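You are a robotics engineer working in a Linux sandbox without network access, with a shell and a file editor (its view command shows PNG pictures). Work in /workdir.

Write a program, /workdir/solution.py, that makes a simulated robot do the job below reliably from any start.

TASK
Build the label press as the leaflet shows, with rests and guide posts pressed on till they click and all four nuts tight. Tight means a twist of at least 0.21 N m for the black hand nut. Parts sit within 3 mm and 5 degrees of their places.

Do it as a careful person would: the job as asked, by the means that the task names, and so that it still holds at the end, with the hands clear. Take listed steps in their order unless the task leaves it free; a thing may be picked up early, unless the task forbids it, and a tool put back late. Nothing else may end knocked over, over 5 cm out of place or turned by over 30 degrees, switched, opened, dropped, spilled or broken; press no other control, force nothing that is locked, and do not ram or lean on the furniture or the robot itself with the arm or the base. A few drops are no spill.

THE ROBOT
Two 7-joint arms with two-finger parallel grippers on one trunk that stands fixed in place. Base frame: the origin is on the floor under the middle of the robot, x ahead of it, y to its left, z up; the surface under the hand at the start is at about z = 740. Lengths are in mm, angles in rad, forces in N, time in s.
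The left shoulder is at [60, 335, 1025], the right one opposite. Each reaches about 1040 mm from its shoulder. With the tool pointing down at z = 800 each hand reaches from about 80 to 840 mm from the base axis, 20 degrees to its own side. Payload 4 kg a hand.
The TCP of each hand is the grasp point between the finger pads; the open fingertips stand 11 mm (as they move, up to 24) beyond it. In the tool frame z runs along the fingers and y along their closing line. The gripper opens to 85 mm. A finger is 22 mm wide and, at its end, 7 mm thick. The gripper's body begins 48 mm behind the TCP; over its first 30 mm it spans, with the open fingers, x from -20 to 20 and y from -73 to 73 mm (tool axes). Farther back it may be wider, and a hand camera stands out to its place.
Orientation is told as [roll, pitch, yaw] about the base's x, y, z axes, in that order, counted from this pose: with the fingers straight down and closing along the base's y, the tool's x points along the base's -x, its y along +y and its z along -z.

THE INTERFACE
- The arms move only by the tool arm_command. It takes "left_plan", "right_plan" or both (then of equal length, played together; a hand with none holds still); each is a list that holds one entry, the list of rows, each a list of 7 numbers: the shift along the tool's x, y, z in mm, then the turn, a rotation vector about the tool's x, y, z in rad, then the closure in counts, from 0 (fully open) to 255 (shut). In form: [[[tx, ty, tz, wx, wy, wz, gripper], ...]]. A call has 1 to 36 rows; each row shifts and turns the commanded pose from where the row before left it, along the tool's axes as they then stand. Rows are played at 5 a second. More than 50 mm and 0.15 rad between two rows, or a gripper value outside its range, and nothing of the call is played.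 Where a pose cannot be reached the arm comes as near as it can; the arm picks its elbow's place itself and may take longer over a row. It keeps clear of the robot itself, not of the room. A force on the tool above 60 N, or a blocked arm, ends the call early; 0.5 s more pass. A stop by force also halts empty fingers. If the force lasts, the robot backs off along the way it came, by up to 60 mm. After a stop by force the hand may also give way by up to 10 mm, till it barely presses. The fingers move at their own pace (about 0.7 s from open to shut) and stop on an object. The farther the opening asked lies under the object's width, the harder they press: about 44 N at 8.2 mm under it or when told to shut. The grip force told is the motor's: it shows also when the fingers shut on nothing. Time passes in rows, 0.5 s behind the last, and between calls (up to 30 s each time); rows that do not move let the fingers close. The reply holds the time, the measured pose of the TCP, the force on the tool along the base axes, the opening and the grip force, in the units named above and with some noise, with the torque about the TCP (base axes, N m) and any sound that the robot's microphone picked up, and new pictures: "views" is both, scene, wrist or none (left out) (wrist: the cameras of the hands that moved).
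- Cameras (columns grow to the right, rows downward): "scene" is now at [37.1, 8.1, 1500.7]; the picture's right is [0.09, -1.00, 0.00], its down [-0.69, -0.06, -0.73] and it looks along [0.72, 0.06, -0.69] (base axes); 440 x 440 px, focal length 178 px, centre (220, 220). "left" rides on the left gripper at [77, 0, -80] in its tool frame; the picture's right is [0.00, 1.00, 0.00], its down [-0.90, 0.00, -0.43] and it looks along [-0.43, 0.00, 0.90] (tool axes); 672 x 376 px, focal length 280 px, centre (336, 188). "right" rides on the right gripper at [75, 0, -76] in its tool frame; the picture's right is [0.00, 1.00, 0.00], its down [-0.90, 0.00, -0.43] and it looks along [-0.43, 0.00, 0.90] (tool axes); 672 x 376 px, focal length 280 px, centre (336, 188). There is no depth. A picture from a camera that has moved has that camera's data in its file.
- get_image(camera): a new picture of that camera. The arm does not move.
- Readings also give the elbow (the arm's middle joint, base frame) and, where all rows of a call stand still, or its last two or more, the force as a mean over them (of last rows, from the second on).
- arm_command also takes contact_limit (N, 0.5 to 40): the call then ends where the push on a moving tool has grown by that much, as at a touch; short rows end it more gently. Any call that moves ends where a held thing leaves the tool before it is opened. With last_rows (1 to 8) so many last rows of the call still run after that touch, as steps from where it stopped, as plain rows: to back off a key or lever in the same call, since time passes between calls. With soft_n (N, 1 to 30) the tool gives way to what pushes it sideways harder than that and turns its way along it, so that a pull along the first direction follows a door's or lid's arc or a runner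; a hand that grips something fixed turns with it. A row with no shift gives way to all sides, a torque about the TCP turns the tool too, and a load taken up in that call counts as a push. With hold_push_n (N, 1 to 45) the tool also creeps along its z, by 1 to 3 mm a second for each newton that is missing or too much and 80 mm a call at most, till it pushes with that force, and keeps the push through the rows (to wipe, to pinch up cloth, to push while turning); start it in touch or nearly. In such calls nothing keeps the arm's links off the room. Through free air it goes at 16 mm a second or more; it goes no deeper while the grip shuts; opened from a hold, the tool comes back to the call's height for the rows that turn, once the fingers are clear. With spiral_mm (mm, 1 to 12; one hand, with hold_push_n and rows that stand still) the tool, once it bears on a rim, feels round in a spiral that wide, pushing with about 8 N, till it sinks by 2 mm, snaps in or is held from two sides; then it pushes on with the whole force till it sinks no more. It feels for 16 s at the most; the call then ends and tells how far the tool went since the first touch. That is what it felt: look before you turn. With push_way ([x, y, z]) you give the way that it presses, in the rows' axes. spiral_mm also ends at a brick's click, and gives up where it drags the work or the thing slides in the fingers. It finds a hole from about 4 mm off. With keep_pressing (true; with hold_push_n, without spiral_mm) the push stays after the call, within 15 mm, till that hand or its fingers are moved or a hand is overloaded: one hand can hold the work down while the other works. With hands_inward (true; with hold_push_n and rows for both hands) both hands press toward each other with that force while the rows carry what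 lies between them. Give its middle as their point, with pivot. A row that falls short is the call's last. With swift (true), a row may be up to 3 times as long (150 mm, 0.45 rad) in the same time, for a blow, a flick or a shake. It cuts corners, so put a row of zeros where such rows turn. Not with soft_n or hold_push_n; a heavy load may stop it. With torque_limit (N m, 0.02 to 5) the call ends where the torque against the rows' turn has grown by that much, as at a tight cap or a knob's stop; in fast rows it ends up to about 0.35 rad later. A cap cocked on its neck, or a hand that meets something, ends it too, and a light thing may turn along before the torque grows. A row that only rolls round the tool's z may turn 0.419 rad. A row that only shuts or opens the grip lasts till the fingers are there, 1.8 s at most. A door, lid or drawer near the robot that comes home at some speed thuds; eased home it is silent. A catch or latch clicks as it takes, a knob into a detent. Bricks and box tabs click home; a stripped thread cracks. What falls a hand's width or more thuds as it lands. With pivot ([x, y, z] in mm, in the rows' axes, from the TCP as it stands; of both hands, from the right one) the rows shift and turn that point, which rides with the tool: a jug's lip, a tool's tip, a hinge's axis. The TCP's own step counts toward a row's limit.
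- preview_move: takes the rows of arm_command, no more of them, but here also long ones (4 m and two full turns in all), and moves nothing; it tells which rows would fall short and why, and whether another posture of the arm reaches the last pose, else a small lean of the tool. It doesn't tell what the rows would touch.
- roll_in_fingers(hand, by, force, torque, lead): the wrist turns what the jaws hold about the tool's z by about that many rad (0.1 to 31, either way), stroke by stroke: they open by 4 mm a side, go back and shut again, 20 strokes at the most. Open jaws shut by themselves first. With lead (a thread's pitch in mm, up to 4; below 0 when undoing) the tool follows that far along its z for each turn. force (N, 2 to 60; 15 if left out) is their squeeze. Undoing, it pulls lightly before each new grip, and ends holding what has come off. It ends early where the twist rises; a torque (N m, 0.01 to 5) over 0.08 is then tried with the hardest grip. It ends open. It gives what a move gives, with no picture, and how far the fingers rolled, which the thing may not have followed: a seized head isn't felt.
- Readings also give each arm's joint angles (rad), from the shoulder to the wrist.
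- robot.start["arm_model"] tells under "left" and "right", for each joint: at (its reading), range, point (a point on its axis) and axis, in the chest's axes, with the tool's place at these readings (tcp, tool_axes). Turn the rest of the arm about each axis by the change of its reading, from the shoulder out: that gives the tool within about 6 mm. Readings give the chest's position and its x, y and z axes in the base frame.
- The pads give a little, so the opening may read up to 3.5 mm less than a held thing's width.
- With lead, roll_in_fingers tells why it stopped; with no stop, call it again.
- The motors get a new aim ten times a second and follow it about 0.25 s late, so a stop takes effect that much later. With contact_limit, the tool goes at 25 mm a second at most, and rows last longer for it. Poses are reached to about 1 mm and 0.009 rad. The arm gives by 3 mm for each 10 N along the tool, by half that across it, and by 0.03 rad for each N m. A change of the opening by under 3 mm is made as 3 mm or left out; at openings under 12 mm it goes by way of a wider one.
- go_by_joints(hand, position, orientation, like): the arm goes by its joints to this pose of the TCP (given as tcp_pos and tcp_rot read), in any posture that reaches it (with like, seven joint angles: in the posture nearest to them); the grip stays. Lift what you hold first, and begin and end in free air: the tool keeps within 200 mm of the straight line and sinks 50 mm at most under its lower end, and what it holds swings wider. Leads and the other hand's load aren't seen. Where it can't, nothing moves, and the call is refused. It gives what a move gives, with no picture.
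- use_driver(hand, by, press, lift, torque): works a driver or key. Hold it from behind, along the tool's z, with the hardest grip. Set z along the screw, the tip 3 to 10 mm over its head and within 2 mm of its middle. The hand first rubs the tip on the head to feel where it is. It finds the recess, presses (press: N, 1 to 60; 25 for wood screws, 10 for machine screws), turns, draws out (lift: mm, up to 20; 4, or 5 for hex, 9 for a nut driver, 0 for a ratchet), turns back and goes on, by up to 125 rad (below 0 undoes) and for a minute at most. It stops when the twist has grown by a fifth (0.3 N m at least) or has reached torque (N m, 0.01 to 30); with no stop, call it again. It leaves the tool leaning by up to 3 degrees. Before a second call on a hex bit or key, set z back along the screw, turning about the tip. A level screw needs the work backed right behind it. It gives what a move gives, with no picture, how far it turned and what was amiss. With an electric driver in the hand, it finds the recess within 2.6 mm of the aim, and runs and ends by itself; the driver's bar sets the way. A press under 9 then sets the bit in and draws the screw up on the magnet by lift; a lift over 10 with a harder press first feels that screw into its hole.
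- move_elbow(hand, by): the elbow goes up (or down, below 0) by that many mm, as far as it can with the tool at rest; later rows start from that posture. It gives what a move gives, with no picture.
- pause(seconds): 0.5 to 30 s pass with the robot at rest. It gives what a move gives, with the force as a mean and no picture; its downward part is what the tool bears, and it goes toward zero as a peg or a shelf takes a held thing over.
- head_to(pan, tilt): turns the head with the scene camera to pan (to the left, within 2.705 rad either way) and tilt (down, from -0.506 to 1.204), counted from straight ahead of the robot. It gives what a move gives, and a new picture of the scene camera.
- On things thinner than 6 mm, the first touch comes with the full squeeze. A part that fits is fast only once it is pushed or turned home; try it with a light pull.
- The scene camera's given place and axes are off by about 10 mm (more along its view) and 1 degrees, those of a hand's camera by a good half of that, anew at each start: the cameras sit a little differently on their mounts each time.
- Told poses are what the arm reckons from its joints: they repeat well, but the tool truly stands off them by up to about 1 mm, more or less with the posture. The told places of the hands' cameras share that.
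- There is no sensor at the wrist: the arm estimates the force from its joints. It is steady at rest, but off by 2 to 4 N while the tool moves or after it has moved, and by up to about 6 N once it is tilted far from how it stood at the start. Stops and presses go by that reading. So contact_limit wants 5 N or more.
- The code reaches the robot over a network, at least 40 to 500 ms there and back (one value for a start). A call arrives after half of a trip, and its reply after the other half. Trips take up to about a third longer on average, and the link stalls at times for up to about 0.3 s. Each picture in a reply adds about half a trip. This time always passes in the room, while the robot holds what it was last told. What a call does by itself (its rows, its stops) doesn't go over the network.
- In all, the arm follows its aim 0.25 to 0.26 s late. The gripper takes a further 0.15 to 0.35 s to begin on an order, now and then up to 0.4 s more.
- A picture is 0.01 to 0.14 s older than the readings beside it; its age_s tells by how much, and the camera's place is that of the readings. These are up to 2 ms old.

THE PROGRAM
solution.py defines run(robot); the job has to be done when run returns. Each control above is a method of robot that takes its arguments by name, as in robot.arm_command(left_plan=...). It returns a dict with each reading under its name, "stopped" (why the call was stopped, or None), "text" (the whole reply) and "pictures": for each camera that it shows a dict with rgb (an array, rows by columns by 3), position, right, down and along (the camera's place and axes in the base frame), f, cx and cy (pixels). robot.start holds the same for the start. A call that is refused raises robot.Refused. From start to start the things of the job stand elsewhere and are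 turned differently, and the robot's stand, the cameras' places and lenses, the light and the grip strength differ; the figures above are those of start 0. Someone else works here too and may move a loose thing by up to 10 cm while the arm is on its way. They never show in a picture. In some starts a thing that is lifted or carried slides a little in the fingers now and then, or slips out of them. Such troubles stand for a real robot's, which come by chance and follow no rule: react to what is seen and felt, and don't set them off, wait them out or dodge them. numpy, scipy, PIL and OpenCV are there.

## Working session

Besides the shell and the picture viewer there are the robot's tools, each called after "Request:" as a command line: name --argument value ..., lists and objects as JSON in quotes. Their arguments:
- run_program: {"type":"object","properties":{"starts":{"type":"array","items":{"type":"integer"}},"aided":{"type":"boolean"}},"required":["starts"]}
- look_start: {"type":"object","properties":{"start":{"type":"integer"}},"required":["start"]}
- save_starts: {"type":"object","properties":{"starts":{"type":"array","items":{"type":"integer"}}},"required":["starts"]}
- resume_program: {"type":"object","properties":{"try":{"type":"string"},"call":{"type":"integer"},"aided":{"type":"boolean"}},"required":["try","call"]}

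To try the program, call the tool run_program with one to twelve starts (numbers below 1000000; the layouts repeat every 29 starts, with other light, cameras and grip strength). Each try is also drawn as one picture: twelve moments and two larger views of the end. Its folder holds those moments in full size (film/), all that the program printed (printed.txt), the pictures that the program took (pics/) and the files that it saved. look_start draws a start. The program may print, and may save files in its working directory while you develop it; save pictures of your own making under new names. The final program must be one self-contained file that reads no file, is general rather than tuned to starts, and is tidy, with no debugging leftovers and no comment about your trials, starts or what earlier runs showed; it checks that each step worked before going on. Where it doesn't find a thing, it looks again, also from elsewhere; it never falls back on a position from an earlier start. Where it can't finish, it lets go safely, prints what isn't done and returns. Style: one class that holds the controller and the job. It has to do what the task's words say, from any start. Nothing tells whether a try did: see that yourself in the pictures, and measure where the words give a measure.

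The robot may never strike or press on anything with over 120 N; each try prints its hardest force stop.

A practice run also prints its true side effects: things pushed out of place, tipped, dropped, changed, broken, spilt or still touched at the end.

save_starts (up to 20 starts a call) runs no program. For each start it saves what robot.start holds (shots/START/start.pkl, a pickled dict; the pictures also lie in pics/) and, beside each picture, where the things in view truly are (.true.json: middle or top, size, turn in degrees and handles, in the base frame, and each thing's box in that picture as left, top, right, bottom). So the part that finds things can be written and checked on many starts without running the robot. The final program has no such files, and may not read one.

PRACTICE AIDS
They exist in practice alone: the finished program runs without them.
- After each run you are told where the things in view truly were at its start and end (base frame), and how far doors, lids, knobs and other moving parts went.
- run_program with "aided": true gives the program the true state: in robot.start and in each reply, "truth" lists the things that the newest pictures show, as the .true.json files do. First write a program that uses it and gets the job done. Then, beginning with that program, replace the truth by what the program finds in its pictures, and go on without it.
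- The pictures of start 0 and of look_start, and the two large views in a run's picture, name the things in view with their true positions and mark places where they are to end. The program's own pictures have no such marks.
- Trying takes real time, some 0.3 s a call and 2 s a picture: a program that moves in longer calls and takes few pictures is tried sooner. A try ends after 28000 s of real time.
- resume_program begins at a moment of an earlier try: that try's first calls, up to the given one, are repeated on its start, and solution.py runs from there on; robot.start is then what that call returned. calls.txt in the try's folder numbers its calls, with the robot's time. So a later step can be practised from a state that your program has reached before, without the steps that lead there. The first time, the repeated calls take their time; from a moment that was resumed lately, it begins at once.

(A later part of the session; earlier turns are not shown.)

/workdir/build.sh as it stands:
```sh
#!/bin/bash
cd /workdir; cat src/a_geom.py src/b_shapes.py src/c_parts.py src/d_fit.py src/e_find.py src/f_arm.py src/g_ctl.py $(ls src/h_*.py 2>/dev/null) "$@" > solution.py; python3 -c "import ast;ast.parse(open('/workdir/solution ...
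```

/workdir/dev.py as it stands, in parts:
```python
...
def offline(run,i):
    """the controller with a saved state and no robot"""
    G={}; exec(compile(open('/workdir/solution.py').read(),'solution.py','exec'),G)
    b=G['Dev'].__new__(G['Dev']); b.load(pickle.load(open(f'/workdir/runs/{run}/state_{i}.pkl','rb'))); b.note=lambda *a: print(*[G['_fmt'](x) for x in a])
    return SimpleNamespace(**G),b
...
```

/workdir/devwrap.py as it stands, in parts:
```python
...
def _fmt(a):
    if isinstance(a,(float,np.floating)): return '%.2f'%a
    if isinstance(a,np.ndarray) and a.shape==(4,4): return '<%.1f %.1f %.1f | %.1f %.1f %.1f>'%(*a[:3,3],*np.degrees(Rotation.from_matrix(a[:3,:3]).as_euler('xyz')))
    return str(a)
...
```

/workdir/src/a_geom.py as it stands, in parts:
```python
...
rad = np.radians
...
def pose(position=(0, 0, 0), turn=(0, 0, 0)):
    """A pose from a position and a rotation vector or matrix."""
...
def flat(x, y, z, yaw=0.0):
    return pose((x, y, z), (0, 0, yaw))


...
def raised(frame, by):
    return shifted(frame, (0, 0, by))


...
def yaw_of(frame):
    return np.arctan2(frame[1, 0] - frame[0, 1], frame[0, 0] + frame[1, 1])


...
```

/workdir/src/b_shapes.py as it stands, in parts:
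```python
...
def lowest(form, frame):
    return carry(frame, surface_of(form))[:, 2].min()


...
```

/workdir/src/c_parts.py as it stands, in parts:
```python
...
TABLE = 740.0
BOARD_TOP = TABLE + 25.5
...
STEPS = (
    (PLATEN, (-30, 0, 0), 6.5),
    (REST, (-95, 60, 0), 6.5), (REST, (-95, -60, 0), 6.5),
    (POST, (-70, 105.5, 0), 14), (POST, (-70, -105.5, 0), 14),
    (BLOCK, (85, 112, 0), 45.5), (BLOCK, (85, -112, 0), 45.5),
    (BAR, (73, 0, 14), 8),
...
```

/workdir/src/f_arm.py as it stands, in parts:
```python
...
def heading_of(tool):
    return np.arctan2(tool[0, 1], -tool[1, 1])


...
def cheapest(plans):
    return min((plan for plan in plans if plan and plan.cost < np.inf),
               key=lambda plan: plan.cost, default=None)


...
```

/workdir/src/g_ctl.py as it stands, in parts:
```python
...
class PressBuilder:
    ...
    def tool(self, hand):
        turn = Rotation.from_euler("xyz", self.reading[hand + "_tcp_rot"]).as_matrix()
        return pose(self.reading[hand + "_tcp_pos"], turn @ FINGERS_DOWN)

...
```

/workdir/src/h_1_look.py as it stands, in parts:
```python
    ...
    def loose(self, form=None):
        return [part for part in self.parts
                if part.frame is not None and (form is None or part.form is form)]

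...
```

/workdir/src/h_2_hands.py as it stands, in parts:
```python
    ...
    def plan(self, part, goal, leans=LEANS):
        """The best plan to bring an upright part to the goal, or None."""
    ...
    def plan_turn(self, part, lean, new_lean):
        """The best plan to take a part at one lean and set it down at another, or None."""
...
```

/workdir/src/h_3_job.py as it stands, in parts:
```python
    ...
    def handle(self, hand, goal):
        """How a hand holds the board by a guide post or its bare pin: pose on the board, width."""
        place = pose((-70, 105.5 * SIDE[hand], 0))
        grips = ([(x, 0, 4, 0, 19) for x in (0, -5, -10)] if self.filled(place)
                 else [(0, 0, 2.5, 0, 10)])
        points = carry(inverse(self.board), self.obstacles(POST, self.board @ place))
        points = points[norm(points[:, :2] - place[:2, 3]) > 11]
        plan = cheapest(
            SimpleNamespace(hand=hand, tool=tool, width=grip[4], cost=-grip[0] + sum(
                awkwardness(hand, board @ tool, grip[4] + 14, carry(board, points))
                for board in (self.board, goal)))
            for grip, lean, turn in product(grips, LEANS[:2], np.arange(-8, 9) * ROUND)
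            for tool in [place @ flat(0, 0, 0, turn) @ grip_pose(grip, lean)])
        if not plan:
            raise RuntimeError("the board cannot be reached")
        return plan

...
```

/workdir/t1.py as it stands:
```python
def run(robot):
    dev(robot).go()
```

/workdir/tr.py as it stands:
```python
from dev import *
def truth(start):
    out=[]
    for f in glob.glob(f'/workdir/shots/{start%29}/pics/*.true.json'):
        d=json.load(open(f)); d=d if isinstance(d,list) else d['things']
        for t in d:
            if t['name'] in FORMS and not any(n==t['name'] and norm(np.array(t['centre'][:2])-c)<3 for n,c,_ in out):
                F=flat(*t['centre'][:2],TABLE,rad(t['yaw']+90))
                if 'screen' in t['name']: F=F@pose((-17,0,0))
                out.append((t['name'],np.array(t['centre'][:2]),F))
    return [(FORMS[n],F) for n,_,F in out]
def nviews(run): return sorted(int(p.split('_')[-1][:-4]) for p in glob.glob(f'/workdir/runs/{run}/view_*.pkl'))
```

```bash
cd /workdir && cat > m20.py <<'EOF'
from tr import *
import time
for s in (1,2,3,4,5,6,7,9,10,11,12,14):
    G,b=offline(f'016_start{s}',2)
    out=[]; t=time.time()
    for form,place,entry in G.STEPS[:5]:
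        goal=b.board@pose(place)
        p=b.plan(SimpleNamespace(form=form,frame=goal),goal)
        q=G.cheapest(b.plan(x,goal) for x in b.loose(form))
        out.append(f"{'ok' if p else 'NO'}/{q.hand[0]+'%.0f'%q.cost if q else 'NO'}")
    print(s,b.board[:2,3],round(np.degrees(yaw_of(b.board))),out,round(time.time()-t,1))
# handles
G,b=offline('016_start5',19)
for h in G.SIDE:
    t=time.time(); p=b.handle(h,flat(805,30,BOARD_TOP,0.2)); print(h,p.cost,p.tool[:3,3],np.degrees(G.heading_of(p.tool)),time.time()-t)
    p=b.handle(h,flat(805,-30,BOARD_TOP,-0.22)); print(h,p.cost,p.tool[:3,3],np.degrees(G.heading_of(p.tool)))
# turning
G,b=offline('016_start5',2)
for form in (G.BLOCK,G.TOP,G.NUT,G.POST,G.REST):
  part=b.loose(form)[0]; F0=part.frame
  for name,turn in (('side',(np.pi/2,0,0)),('side2',(-np.pi/2,0,0)),('end',(0,np.pi/2,0)),('back',(np.pi,0,0))):
    F=F0@pose(turn=turn); part.frame=raised(F,TABLE-lowest(form,F)); t=time.time()
    p=G.cheapest(b.plan_turn(part,*rad(l)) for l in ((-25,65),(65,-25)))
    q=p or G.cheapest(b.plan_turn(part,l,l) for l in (*G.LEANS,rad(50),0))
    T=part.frame@q.tool if q else None
    print(form.name,name,F0[:2,3],'turn' if p else 'move',q and (q.hand,round(q.width,1),G._fmt(T),G._fmt(q.spot),G._fmt(q.spot@q.tool)),round(time.time()-t,1))
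  part.frame=F0
EOF
python3 m20.py
```

```text
1 [766.01  14.85] 11 ['ok/l10', 'ok/l1', 'ok/l1', 'ok/l1', 'ok/l1'] 2.4
2 [770.73  14.56] -9 ['ok/r12', 'ok/l1', 'ok/l1', 'ok/r1', 'ok/r1'] 2.3
3 [740.4   32.21] 3 ['ok/r10', 'ok/l1', 'ok/l1', 'ok/r1', 'ok/r1'] 2.3
4 [800.34  17.83] -6 ['ok/r14', 'ok/l1', 'ok/r1', 'ok/r1', 'ok/r1'] 2.1
5 [790.48  24.81] -3 ['ok/r16', 'ok/l1', 'ok/l1', 'ok/l1', 'ok/l1'] 1.9
6 [801.65   1.4 ] 4 ['ok/l18', 'ok/l1', 'ok/l1', 'ok/r1', 'ok/r1'] 2.4
7 [746.73  36.  ] 1 ['ok/r10', 'ok/l1', 'ok/l1', 'ok/l1', 'ok/l1'] 3.0
9 [772.45  10.1 ] -13 ['ok/r8', 'ok/r1', 'ok/l1', 'ok/r1', 'ok/r1'] 1.6
10 [759.56   2.25] 2 ['ok/l12', 'ok/l1', 'ok/l1', 'ok/r1', 'ok/r1'] 2.1
11 [769.52  -0.02] 3 ['ok/l11', 'ok/l1', 'ok/l1', 'ok/r1', 'ok/r1'] 2.6
12 [787.82   3.37] 0 ['ok/r17', 'ok/l1', 'ok/l1', 'ok/l1', 'ok/l1'] 2.9
14 [750.42  -7.64] 9 ['ok/l12', 'ok/l1', 'ok/l1', 'ok/l1', 'ok/l1'] 2.5
left 24.355019565366312 [-70.   124.78  30.72] -90.0 0.5306603908538818
left 60.2655915181462 [-74.99 124.12  30.72] -74.99999999999999
right 59.1740738413269 [ -74.99 -124.12   30.72] 74.99999999999999 0.541447639465332
right 24.4885409144282 [ -70.   -124.78   30.72] 90.0
blue bearing block side [ 763.84 -246.36] move ('right', np.float64(20.0), '<763.6 -257.2 770.4 | 180.0 -12.0 21.1>', '<585.0 -425.0 751.0 | 90.0 0.0 0.0>', '<580.9 -435.0 770.4 | 180.0 -12.0 0.0>') 1.3
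blue bearing block side2 [ 763.84 -246.36] turn ('right', np.float64(66.0), '<756.8 -228.2 762.7 | 180.0 25.0 111.1>', '<585.0 -450.0 740.0 | 0.0 0.0 -170.0>', '<583.0 -438.5 759.5 | 180.0 -65.0 -80.0>') 0.4
blue bearing block end [ 763.84 -246.36] move ('right', np.float64(22.0), '<769.3 -244.2 792.3 | 180.0 -12.0 21.1>', '<560.0 -400.0 773.0 | 165.6 90.0 85.6>', '<561.0 -405.8 792.3 | 180.0 -12.0 -80.0>') 0.9
blue bearing block back [ 763.84 -246.36] turn ('right', np.float64(66.0), '<760.8 -238.5 762.7 | 180.0 25.0 111.1>', '<585.0 -450.0 751.0 | -90.0 0.0 -170.0>', '<584.5 -447.3 759.5 | 180.0 -65.0 -80.0>') 0.4
yellow bearing top side [ 735.48 -422.41] move ('right', np.float64(14.0), '<734.8 -430.5 770.6 | 180.0 -12.0 26.2>', '<585.0 -425.0 751.0 | 90.0 0.0 -0.0>', '<580.8 -432.0 770.6 | 180.0 -12.0 0.0>') 1.1
yellow bearing top side2 [ 735.48 -422.41] turn ('right', np.float64(66.0), '<726.9 -405.0 762.7 | 180.0 25.0 116.2>', '<585.0 -450.0 740.0 | -0.0 -0.0 -170.0>', '<583.0 -438.5 759.5 | 180.0 -65.0 -80.0>') 0.3
yellow bearing top end [ 735.48 -422.41] move ('right', np.float64(22.0), '<738.1 -421.1 792.3 | 180.0 -12.0 26.2>', '<560.0 -400.0 773.0 | -116.6 90.0 163.4>', '<560.5 -402.8 792.3 | 180.0 -12.0 -80.0>') 1.0
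yellow bearing top back [ 735.48 -422.41] turn ('right', np.float64(66.0), '<731.7 -414.8 762.7 | 180.0 25.0 116.2>', '<635.0 -425.0 751.0 | -90.0 -0.0 -170.0>', '<633.5 -416.4 759.5 | -180.0 -65.0 -80.0>') 0.4
black hand nut side [ 714.13 -316.54] turn ('right', np.float64(29.5), '<714.2 -338.8 772.2 | 180.0 25.0 -90.0>', '<660.0 -275.0 740.0 | 0.0 0.0 90.0>', '<642.6 -275.0 762.2 | 180.0 -65.0 0.0>') 0.2
black hand nut side2 [ 714.13 -316.54] turn ('right', np.float64(29.5), '<714.2 -294.3 772.2 | 180.0 25.0 90.0>', '<660.0 -275.0 740.0 | 0.0 -0.0 -90.0>', '<642.6 -275.0 762.2 | 180.0 -65.0 0.0>') 0.2
black hand nut end [ 714.13 -316.54] move ('right', np.float64(15.5), '<721.9 -316.5 774.8 | 180.0 0.0 -90.0>', '<660.0 -300.0 754.8 | 101.6 90.0 -168.4>', '<660.0 -292.3 774.8 | 180.0 0.0 0.0>') 1.1
black hand nut back [ 714.13 -316.54] turn ('right', np.float64(29.6), '<696.7 -316.5 762.2 | 180.0 -65.0 0.0>', '<585.0 -425.0 754.8 | -0.0 90.0 180.0>', '<591.7 -425.0 772.2 | 180.0 25.0 0.0>') 1.1
white guide post side [548.3  105.61] turn ('left', np.float64(18.9), '<548.3 82.2 769.2 | 180.0 25.0 -90.0>', '<560.0 350.0 740.0 | -0.0 -0.0 90.0>', '<540.2 350.0 763.4 | 180.0 -65.0 0.0>') 0.5
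white guide post side2 [548.3  105.61] turn ('left', np.float64(18.9), '<548.3 138.7 762.5 | 180.0 -65.0 -90.0>', '<560.0 350.0 740.0 | -0.0 0.0 90.0>', '<573.0 350.0 773.1 | 180.0 25.0 0.0>') 0.4
white guide post end [548.3  105.61] turn ('left', np.float64(19.0), '<571.7 105.6 769.2 | 180.0 25.0 0.0>', '<560.0 350.0 740.0 | -0.0 0.0 -0.0>', '<540.3 350.0 763.4 | 180.0 -65.0 0.0>') 0.4
white guide post back [548.3  105.61] turn ('left', np.float64(19.0), '<559.6 99.1 773.1 | 180.0 25.0 -30.0>', '<560.0 350.0 749.4 | 90.0 -60.0 170.0>', '<559.4 347.0 762.5 | 180.0 -65.0 80.0>') 2.2
red rubber rest side [619.68 312.44] turn ('left', np.float64(18.0), '<619.7 289.9 769.3 | -180.0 25.0 -90.0>', '<585.0 325.0 740.0 | -0.0 -0.0 90.0>', '<564.6 325.0 762.5 | 180.0 -65.0 0.0>') 0.4
red rubber rest side2 [619.68 312.44] turn ('left', np.float64(18.0), '<619.7 335.0 769.3 | 180.0 25.0 90.0>', '<585.0 325.0 740.0 | -0.0 0.0 -90.0>', '<564.6 325.0 762.5 | 180.0 -65.0 0.0>') 0.4
red rubber rest end [619.68 312.44] turn ('left', np.float64(17.8), '<642.2 312.4 769.3 | 180.0 25.0 0.0>', '<585.0 325.0 740.0 | -0.0 0.0 -0.0>', '<564.7 325.0 762.5 | 180.0 -65.0 0.0>') 0.3
red rubber rest back [619.68 312.44] turn ('left', np.float64(17.8), '<599.4 312.4 762.5 | 180.0 -65.0 0.0>', '<585.0 325.0 749.0 | 180.0 90.0 0.0>', '<595.9 325.0 769.3 | 180.0 25.0 0.0>') 1.2<sys>:0: UserWarning: Gimbal lock detected. Setting third angle to zero since it is not possible to uniquely determine all angles.
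```

```bash
cd /workdir && sed -i 's/for grip, lean, turn in product(grips, LEANS\[:2\], /for grip, lean, turn in product(grips, rad([25, 35, 45]), /' src/h_3_job.py && ./build.sh devwrap.py t1.py && python3 m20.py 2>/dev/null | sed -n 13,16p
```

```text
left 18.855840278880407 [-70.   129.34  29.4 ] -90.0 2.9863533973693848
left 44.510807709610795 [-76.17 128.53  29.4 ] -74.99999999999999
right 44.61587354342245 [ -76.17 -128.53   29.4 ] 74.99999999999997 2.7781410217285156
right 18.989797187432274 [ -70.   -129.34   29.4 ] 90.0
```

Request:
run_program --starts '[1,3,4,7,9,12]'

```text
start 1: the program ran to its end; ended at 97 s after 36 calls; force stops 0; side effects: none; picture: runs/017_start1/film.png
truly, at the start (base frame, mm): press board middle [766.0, 15.0, 776.0], turned -79.0 degrees; white platen middle [635.0, 258.0, 745.0], turned -80.0 degrees; hinge bar middle [864.0, -340.0, 759.0], turned -78.0 degrees; printing screen middle [797.0, 315.0, 750.0], turned -82.0 degrees; brass strip middle [574.0, 20.0, 745.0], turned -85.0 degrees; blue bearing block middle [719.0, -213.0, 750.0], turned -81.0 degrees; yellow bearing top middle [752.0, -328.0, 747.0], turned -84.0 degrees; blue bearing block middle [722.0, -272.0, 750.0], turned -83.0 degrees; yellow bearing top middle [726.0, -409.0, 747.0], turned -109.0 degrees; red rubber rest middle [655.0, 341.0, 746.0], turned -89.0 degrees; red rubber rest middle [568.0, 356.0, 746.0], turned -110.0 degrees; white guide post middle [569.0, 123.0, 755.0], turned -96.0 degrees; white guide post middle [549.0, -84.0, 755.0], turned -78.0 degrees; black hand nut middle [588.0, -212.0, 748.0], turned -76.0 degrees; black hand nut middle [648.0, -278.0, 748.0], turned -105.0 degrees; black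 hand nut middle [625.0, -332.0, 748.0], turned -121.0 degrees
truly, at the end (base frame, mm): press board middle [766.0, 15.0, 776.0], turned -79.0 degrees; white platen middle [635.0, 258.0, 745.0], turned -80.0 degrees; hinge bar middle [864.0, -340.0, 759.0], turned -78.0 degrees; printing screen middle [797.0, 315.0, 750.0], turned -82.0 degrees; brass strip middle [574.0, 20.0, 745.0], turned -85.0 degrees; blue bearing block middle [719.0, -213.0, 750.0], turned -81.0 degrees; yellow bearing top middle [752.0, -328.0, 747.0], turned -84.0 degrees; blue bearing block middle [722.0, -272.0, 750.0], turned -83.0 degrees; yellow bearing top middle [726.0, -409.0, 747.0], turned -109.0 degrees; red rubber rest middle [655.0, 341.0, 746.0], turned -89.0 degrees; white guide post middle [569.0, 123.0, 755.0], turned -96.0 degrees; white guide post middle [549.0, -84.0, 755.0], turned -78.0 degrees; black hand nut middle [588.0, -212.0, 748.0], turned -76.0 degrees; black hand nut middle [648.0, -278.0, 748.0], turned -105.0 degrees; black hand nut middle [625.0, -332.0, 748.0], turned -121.0 degrees; black hand nut middle [558.0, -388.0, 748.0], turned -97.0 degrees
TROUBLE step 1 ValueError('operands could not be broadcast together with shapes (218,9) (356,9) ')
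Stopped: operands could not be broadcast together with shapes (218,9) (356,9) . Not done: fit a white platen, fit a red rubber rest, fit a red rubber rest, fit a white guide post, fit a white guide post, fit a blue bearing block, fit a blue bearing block, fit a hinge bar, fit a yellow bearing top, fit a yellow bearing top, fit a black hand nut, fit a black hand nut, fit a printing screen, fit a brass strip, fit a black hand nut, fit a black hand nut, slide the press back.
calls 36 t 96.80

start 3: the program ran to its end; ended at 90 s after 36 calls; force stops 0; side effects: none; picture: runs/017_start3/film.png
truly, at the start (base frame, mm): press board middle [741.0, 32.0, 776.0], turned -86.0 degrees; white platen middle [568.0, 248.0, 745.0], turned -98.0 degrees; hinge bar middle [895.0, -302.0, 759.0], turned -73.0 degrees; printing screen middle [784.0, 323.0, 750.0], turned -101.0 degrees; brass strip middle [552.0, -21.0, 745.0], turned -92.0 degrees; blue bearing block middle [756.0, -205.0, 750.0], turned -115.0 degrees; yellow bearing top middle [718.0, -328.0, 747.0], turned -95.0 degrees; blue bearing block middle [751.0, -276.0, 750.0], turned -102.0 degrees; red rubber rest middle [633.0, 361.0, 746.0], turned -65.0 degrees; red rubber rest middle [542.0, 372.0, 746.0], turned -77.0 degrees; white guide post middle [554.0, 112.0, 755.0], turned -72.0 degrees; white guide post middle [544.0, -163.0, 755.0], turned -61.0 degrees; black hand nut middle [665.0, -156.0, 748.0], turned -92.0 degrees; black hand nut middle [648.0, -245.0, 748.0], turned -106.0 degrees; black hand nut middle [559.0, -248.0, 748.0], turned -97.0 degrees
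truly, at the end (base frame, mm): press board middle [741.0, 32.0, 776.0], turned -86.0 degrees; white platen middle [568.0, 248.0, 745.0], turned -98.0 degrees; hinge bar middle [895.0, -302.0, 759.0], turned -73.0 degrees; printing screen middle [784.0, 323.0, 750.0], turned -101.0 degrees; brass strip middle [552.0, -21.0, 745.0], turned -92.0 degrees; blue bearing block middle [756.0, -205.0, 750.0], turned -115.0 degrees; yellow bearing top middle [718.0, -328.0, 747.0], turned -95.0 degrees; blue bearing block middle [751.0, -276.0, 750.0], turned -102.0 degrees; yellow bearing top middle [735.0, -394.0, 747.0], turned -120.0 degrees; red rubber rest middle [633.0, 361.0, 746.0], turned -65.0 degrees; white guide post middle [544.0, -163.0, 755.0], turned -61.0 degrees; black hand nut middle [665.0, -156.0, 748.0], turned -92.0 degrees; black hand nut middle [648.0, -245.0, 748.0], turned -106.0 degrees; black hand nut middle [559.0, -248.0, 748.0], turned -97.0 degrees; black hand nut middle [755.0, -458.0, 748.0], turned -126.0 degrees
TROUBLE step 1 ValueError('operands could not be broadcast together with shapes (218,9) (356,9) ')
Stopped: operands could not be broadcast together with shapes (218,9) (356,9) . Not done: fit a white platen, fit a red rubber rest, fit a red rubber rest, fit a white guide post, fit a white guide post, fit a blue bearing block, fit a blue bearing block, fit a hinge bar, fit a yellow bearing top, fit a yellow bearing top, fit a black hand nut, fit a black hand nut, fit a printing screen, fit a brass strip, fit a black hand nut, fit a black hand nut, slide the press back.
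calls 36 t 89.80

start 4: the program ran to its end; ended at 85 s after 36 calls; force stops 0; side effects: none; picture: runs/017_start4/film.png
truly, at the start (base frame, mm): press board middle [800.0, 19.0, 776.0], turned -96.0 degrees; white platen middle [585.0, 222.0, 745.0], turned -111.0 degrees; hinge bar middle [871.0, -330.0, 759.0], turned -87.0 degrees; printing screen middle [784.0, 298.0, 750.0], turned -92.0 degrees; brass strip middle [581.0, 22.0, 745.0], turned -90.0 degrees; blue bearing block middle [761.0, -219.0, 750.0], turned -89.0 degrees; yellow bearing top middle [759.0, -313.0, 747.0], turned -93.0 degrees; blue bearing block middle [716.0, -269.0, 750.0], turned -97.0 degrees; yellow bearing top middle [739.0, -393.0, 747.0], turned -62.0 degrees; red rubber rest middle [541.0, 306.0, 746.0], turned -79.0 degrees; red rubber rest middle [577.0, 362.0, 746.0], turned -83.0 degrees; white guide post middle [621.0, 134.0, 755.0], turned -81.0 degrees; white guide post middle [700.0, -175.0, 755.0], turned -94.0 degrees; black hand nut middle [645.0, -202.0, 748.0], turned -112.0 degrees; black hand nut middle [570.0, -215.0, 748.0], turned -117.0 degrees; black hand nut middle [543.0, -296.0, 748.0], turned -85.0 degrees
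truly, at the end (base frame, mm): press board middle [800.0, 19.0, 776.0], turned -96.0 degrees; white platen middle [585.0, 222.0, 745.0], turned -111.0 degrees; hinge bar middle [871.0, -330.0, 759.0], turned -87.0 degrees; printing screen middle [784.0, 298.0, 750.0], turned -92.0 degrees; brass strip middle [581.0, 22.0, 745.0], turned -90.0 degrees; blue bearing block middle [761.0, -219.0, 750.0], turned -89.0 degrees; yellow bearing top middle [759.0, -313.0, 747.0], turned -93.0 degrees; blue bearing block middle [716.0, -269.0, 750.0], turned -97.0 degrees; yellow bearing top middle [739.0, -393.0, 747.0], turned -62.0 degrees; white guide post middle [700.0, -175.0, 755.0], turned -94.0 degrees; black hand nut middle [645.0, -202.0, 748.0], turned -112.0 degrees; black hand nut middle [570.0, -215.0, 748.0], turned -117.0 degrees; black hand nut middle [543.0, -296.0, 748.0], turned -85.0 degrees; black hand nut middle [586.0, -403.0, 748.0], turned -63.0 degrees
TROUBLE step 1 ValueError('operands could not be broadcast together with shapes (218,9) (356,9) ')
Stopped: operands could not be broadcast together with shapes (218,9) (356,9) . Not done: fit a white platen, fit a red rubber rest, fit a red rubber rest, fit a white guide post, fit a white guide post, fit a blue bearing block, fit a blue bearing block, fit a hinge bar, fit a yellow bearing top, fit a yellow bearing top, fit a black hand nut, fit a black hand nut, fit a printing screen, fit a brass strip, fit a black hand nut, fit a black hand nut, slide the press back.
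calls 36 t 85.10

start 7: the program ran to its end; ended at 85 s after 36 calls; force stops 0; side effects: none; picture: runs/017_start7/film.png
truly, at the start (base frame, mm): press board middle [747.0, 36.0, 776.0], turned -89.0 degrees; white platen middle [624.0, 258.0, 745.0], turned -96.0 degrees; hinge bar middle [841.0, -273.0, 759.0], turned -99.0 degrees; printing screen middle [783.0, 322.0, 750.0], turned -89.0 degrees; brass strip middle [552.0, 27.0, 745.0], turned -84.0 degrees; blue bearing block middle [752.0, -201.0, 750.0], turned -74.0 degrees; yellow bearing top middle [732.0, -336.0, 747.0], turned -84.0 degrees; blue bearing block middle [733.0, -261.0, 750.0], turned -74.0 degrees; yellow bearing top middle [730.0, -429.0, 747.0], turned -82.0 degrees; red rubber rest middle [556.0, 333.0, 746.0], turned -115.0 degrees; red rubber rest middle [618.0, 404.0, 746.0], turned -67.0 degrees; white guide post middle [575.0, 174.0, 755.0], turned -80.0 degrees; white guide post middle [664.0, -156.0, 755.0], turned -73.0 degrees; black hand nut middle [599.0, -222.0, 748.0], turned -60.0 degrees; black hand nut middle [655.0, -224.0, 748.0], turned -78.0 degrees; black hand nut middle [573.0, -312.0, 748.0], turned -106.0 degrees
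truly, at the end (base frame, mm): press board middle [747.0, 36.0, 776.0], turned -89.0 degrees; white platen middle [624.0, 258.0, 745.0], turned -96.0 degrees; hinge bar middle [841.0, -273.0, 759.0], turned -99.0 degrees; printing screen middle [783.0, 322.0, 750.0], turned -89.0 degrees; brass strip middle [552.0, 27.0, 745.0], turned -84.0 degrees; blue bearing block middle [752.0, -201.0, 750.0], turned -74.0 degrees; yellow bearing top middle [732.0, -336.0, 747.0], turned -84.0 degrees; blue bearing block middle [733.0, -261.0, 750.0], turned -74.0 degrees; yellow bearing top middle [730.0, -429.0, 747.0], turned -82.0 degrees; red rubber rest middle [618.0, 404.0, 746.0], turned -67.0 degrees; white guide post middle [664.0, -156.0, 755.0], turned -73.0 degrees; black hand nut middle [599.0, -222.0, 748.0], turned -60.0 degrees; black hand nut middle [655.0, -224.0, 748.0], turned -78.0 degrees; black hand nut middle [573.0, -312.0, 748.0], turned -106.0 degrees; black hand nut middle [606.0, -423.0, 748.0], turned -113.0 degrees
TROUBLE step 1 ValueError('operands could not be broadcast together with shapes (218,9) (356,9) ')
Stopped: operands could not be broadcast together with shapes (218,9) (356,9) . Not done: fit a white platen, fit a red rubber rest, fit a red rubber rest, fit a white guide post, fit a white guide post, fit a blue bearing block, fit a blue bearing block, fit a hinge bar, fit a yellow bearing top, fit a yellow bearing top, fit a black hand nut, fit a black hand nut, fit a printing screen, fit a brass strip, fit a black hand nut, fit a black hand nut, slide the press back.
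calls 36 t 85.50

start 9: the program ran to its end; ended at 86 s after 36 calls; force stops 0; side effects: none; picture: runs/017_start9/film.png
truly, at the start (base frame, mm): press board middle [773.0, 11.0, 776.0], turned -103.0 degrees; white platen middle [626.0, 268.0, 745.0], turned -108.0 degrees; hinge bar middle [860.0, -326.0, 759.0], turned -97.0 degrees; printing screen middle [798.0, 332.0, 750.0], turned -98.0 degrees; brass strip middle [547.0, -21.0, 745.0], turned -91.0 degrees; blue bearing block middle [752.0, -185.0, 750.0], turned -83.0 degrees; yellow bearing top middle [762.0, -294.0, 747.0], turned -89.0 degrees; blue bearing block middle [765.0, -231.0, 750.0], turned -84.0 degrees; yellow bearing top middle [716.0, -367.0, 747.0], turned -50.0 degrees; red rubber rest middle [622.0, 358.0, 746.0], turned -79.0 degrees; red rubber rest middle [541.0, 290.0, 746.0], turned -96.0 degrees; white guide post middle [574.0, 82.0, 755.0], turned -100.0 degrees; white guide post middle [654.0, -177.0, 755.0], turned -107.0 degrees; black hand nut middle [568.0, -179.0, 748.0], turned -91.0 degrees; black hand nut middle [607.0, -278.0, 748.0], turned -90.0 degrees; black hand nut middle [598.0, -338.0, 748.0], turned -120.0 degrees
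truly, at the end (base frame, mm): press board middle [773.0, 11.0, 776.0], turned -103.0 degrees; white platen middle [626.0, 268.0, 745.0], turned -108.0 degrees; hinge bar middle [860.0, -326.0, 759.0], turned -97.0 degrees; printing screen middle [798.0, 332.0, 750.0], turned -98.0 degrees; brass strip middle [547.0, -21.0, 745.0], turned -91.0 degrees; blue bearing block middle [752.0, -185.0, 750.0], turned -83.0 degrees; yellow bearing top middle [762.0, -294.0, 747.0], turned -89.0 degrees; blue bearing block middle [765.0, -231.0, 750.0], turned -84.0 degrees; yellow bearing top middle [716.0, -367.0, 747.0], turned -50.0 degrees; red rubber rest middle [622.0, 358.0, 746.0], turned -79.0 degrees; white guide post middle [654.0, -177.0, 755.0], turned -107.0 degrees; black hand nut middle [568.0, -179.0, 748.0], turned -91.0 degrees; black hand nut middle [607.0, -278.0, 748.0], turned -90.0 degrees; black hand nut middle [598.0, -338.0, 748.0], turned -120.0 degrees; black hand nut middle [734.0, -456.0, 748.0], turned -105.0 degrees
TROUBLE step 1 ValueError('operands could not be broadcast together with shapes (218,9) (356,9) ')
Stopped: operands could not be broadcast together with shapes (218,9) (356,9) . Not done: fit a white platen, fit a red rubber rest, fit a red rubber rest, fit a white guide post, fit a white guide post, fit a blue bearing block, fit a blue bearing block, fit a hinge bar, fit a yellow bearing top, fit a yellow bearing top, fit a black hand nut, fit a black hand nut, fit a printing screen, fit a brass strip, fit a black hand nut, fit a black hand nut, slide the press back.
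calls 36 t 86.10

start 12: the program ran to its end; ended at 86 s after 36 calls; force stops 0; side effects: none; picture: runs/017_start12/film.png
truly, at the start (base frame, mm): press board middle [788.0, 5.0, 776.0], turned -90.0 degrees; white platen middle [597.0, 261.0, 745.0], turned -84.0 degrees; hinge bar middle [842.0, -277.0, 759.0], turned -88.0 degrees; printing screen middle [789.0, 302.0, 750.0], turned -92.0 degrees; brass strip middle [604.0, -35.0, 745.0], turned -72.0 degrees; blue bearing block middle [730.0, -195.0, 750.0], turned -114.0 degrees; yellow bearing top middle [759.0, -324.0, 747.0], turned -79.0 degrees; blue bearing block middle [729.0, -264.0, 750.0], turned -87.0 degrees; yellow bearing top middle [716.0, -380.0, 747.0], turned -74.0 degrees; red rubber rest middle [658.0, 238.0, 746.0], turned -120.0 degrees; red rubber rest middle [587.0, 372.0, 746.0], turned -89.0 degrees; white guide post middle [659.0, 185.0, 755.0], turned -79.0 degrees; white guide post middle [650.0, -164.0, 755.0], turned -109.0 degrees; black hand nut middle [600.0, -199.0, 748.0], turned -71.0 degrees; black hand nut middle [650.0, -274.0, 748.0], turned -108.0 degrees; black hand nut middle [560.0, -314.0, 748.0], turned -95.0 degrees
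truly, at the end (base frame, mm): press board middle [788.0, 5.0, 776.0], turned -90.0 degrees; white platen middle [597.0, 261.0, 745.0], turned -84.0 degrees; hinge bar middle [842.0, -277.0, 759.0], turned -88.0 degrees; printing screen middle [789.0, 302.0, 750.0], turned -92.0 degrees; brass strip middle [604.0, -35.0, 745.0], turned -72.0 degrees; blue bearing block middle [730.0, -195.0, 750.0], turned -114.0 degrees; yellow bearing top middle [759.0, -324.0, 747.0], turned -79.0 degrees; blue bearing block middle [729.0, -264.0, 750.0], turned -87.0 degrees; yellow bearing top middle [716.0, -380.0, 747.0], turned -74.0 degrees; red rubber rest middle [658.0, 238.0, 746.0], turned -120.0 degrees; white guide post middle [650.0, -164.0, 755.0], turned -109.0 degrees; black hand nut middle [600.0, -199.0, 748.0], turned -71.0 degrees; black hand nut middle [650.0, -274.0, 748.0], turned -108.0 degrees; black hand nut middle [560.0, -314.0, 748.0], turned -95.0 degrees; black hand nut middle [624.0, -423.0, 748.0], turned -98.0 degrees
TROUBLE step 1 ValueError('operands could not be broadcast together with shapes (218,9) (356,9) ')
Stopped: operands could not be broadcast together with shapes (218,9) (356,9) . Not done: fit a white platen, fit a red rubber rest, fit a red rubber rest, fit a white guide post, fit a white guide post, fit a blue bearing block, fit a blue bearing block, fit a hinge bar, fit a yellow bearing top, fit a yellow bearing top, fit a black hand nut, fit a black hand nut, fit a printing screen, fit a brass strip, fit a black hand nut, fit a black hand nut, slide the press back.
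calls 36 t 86.00
```

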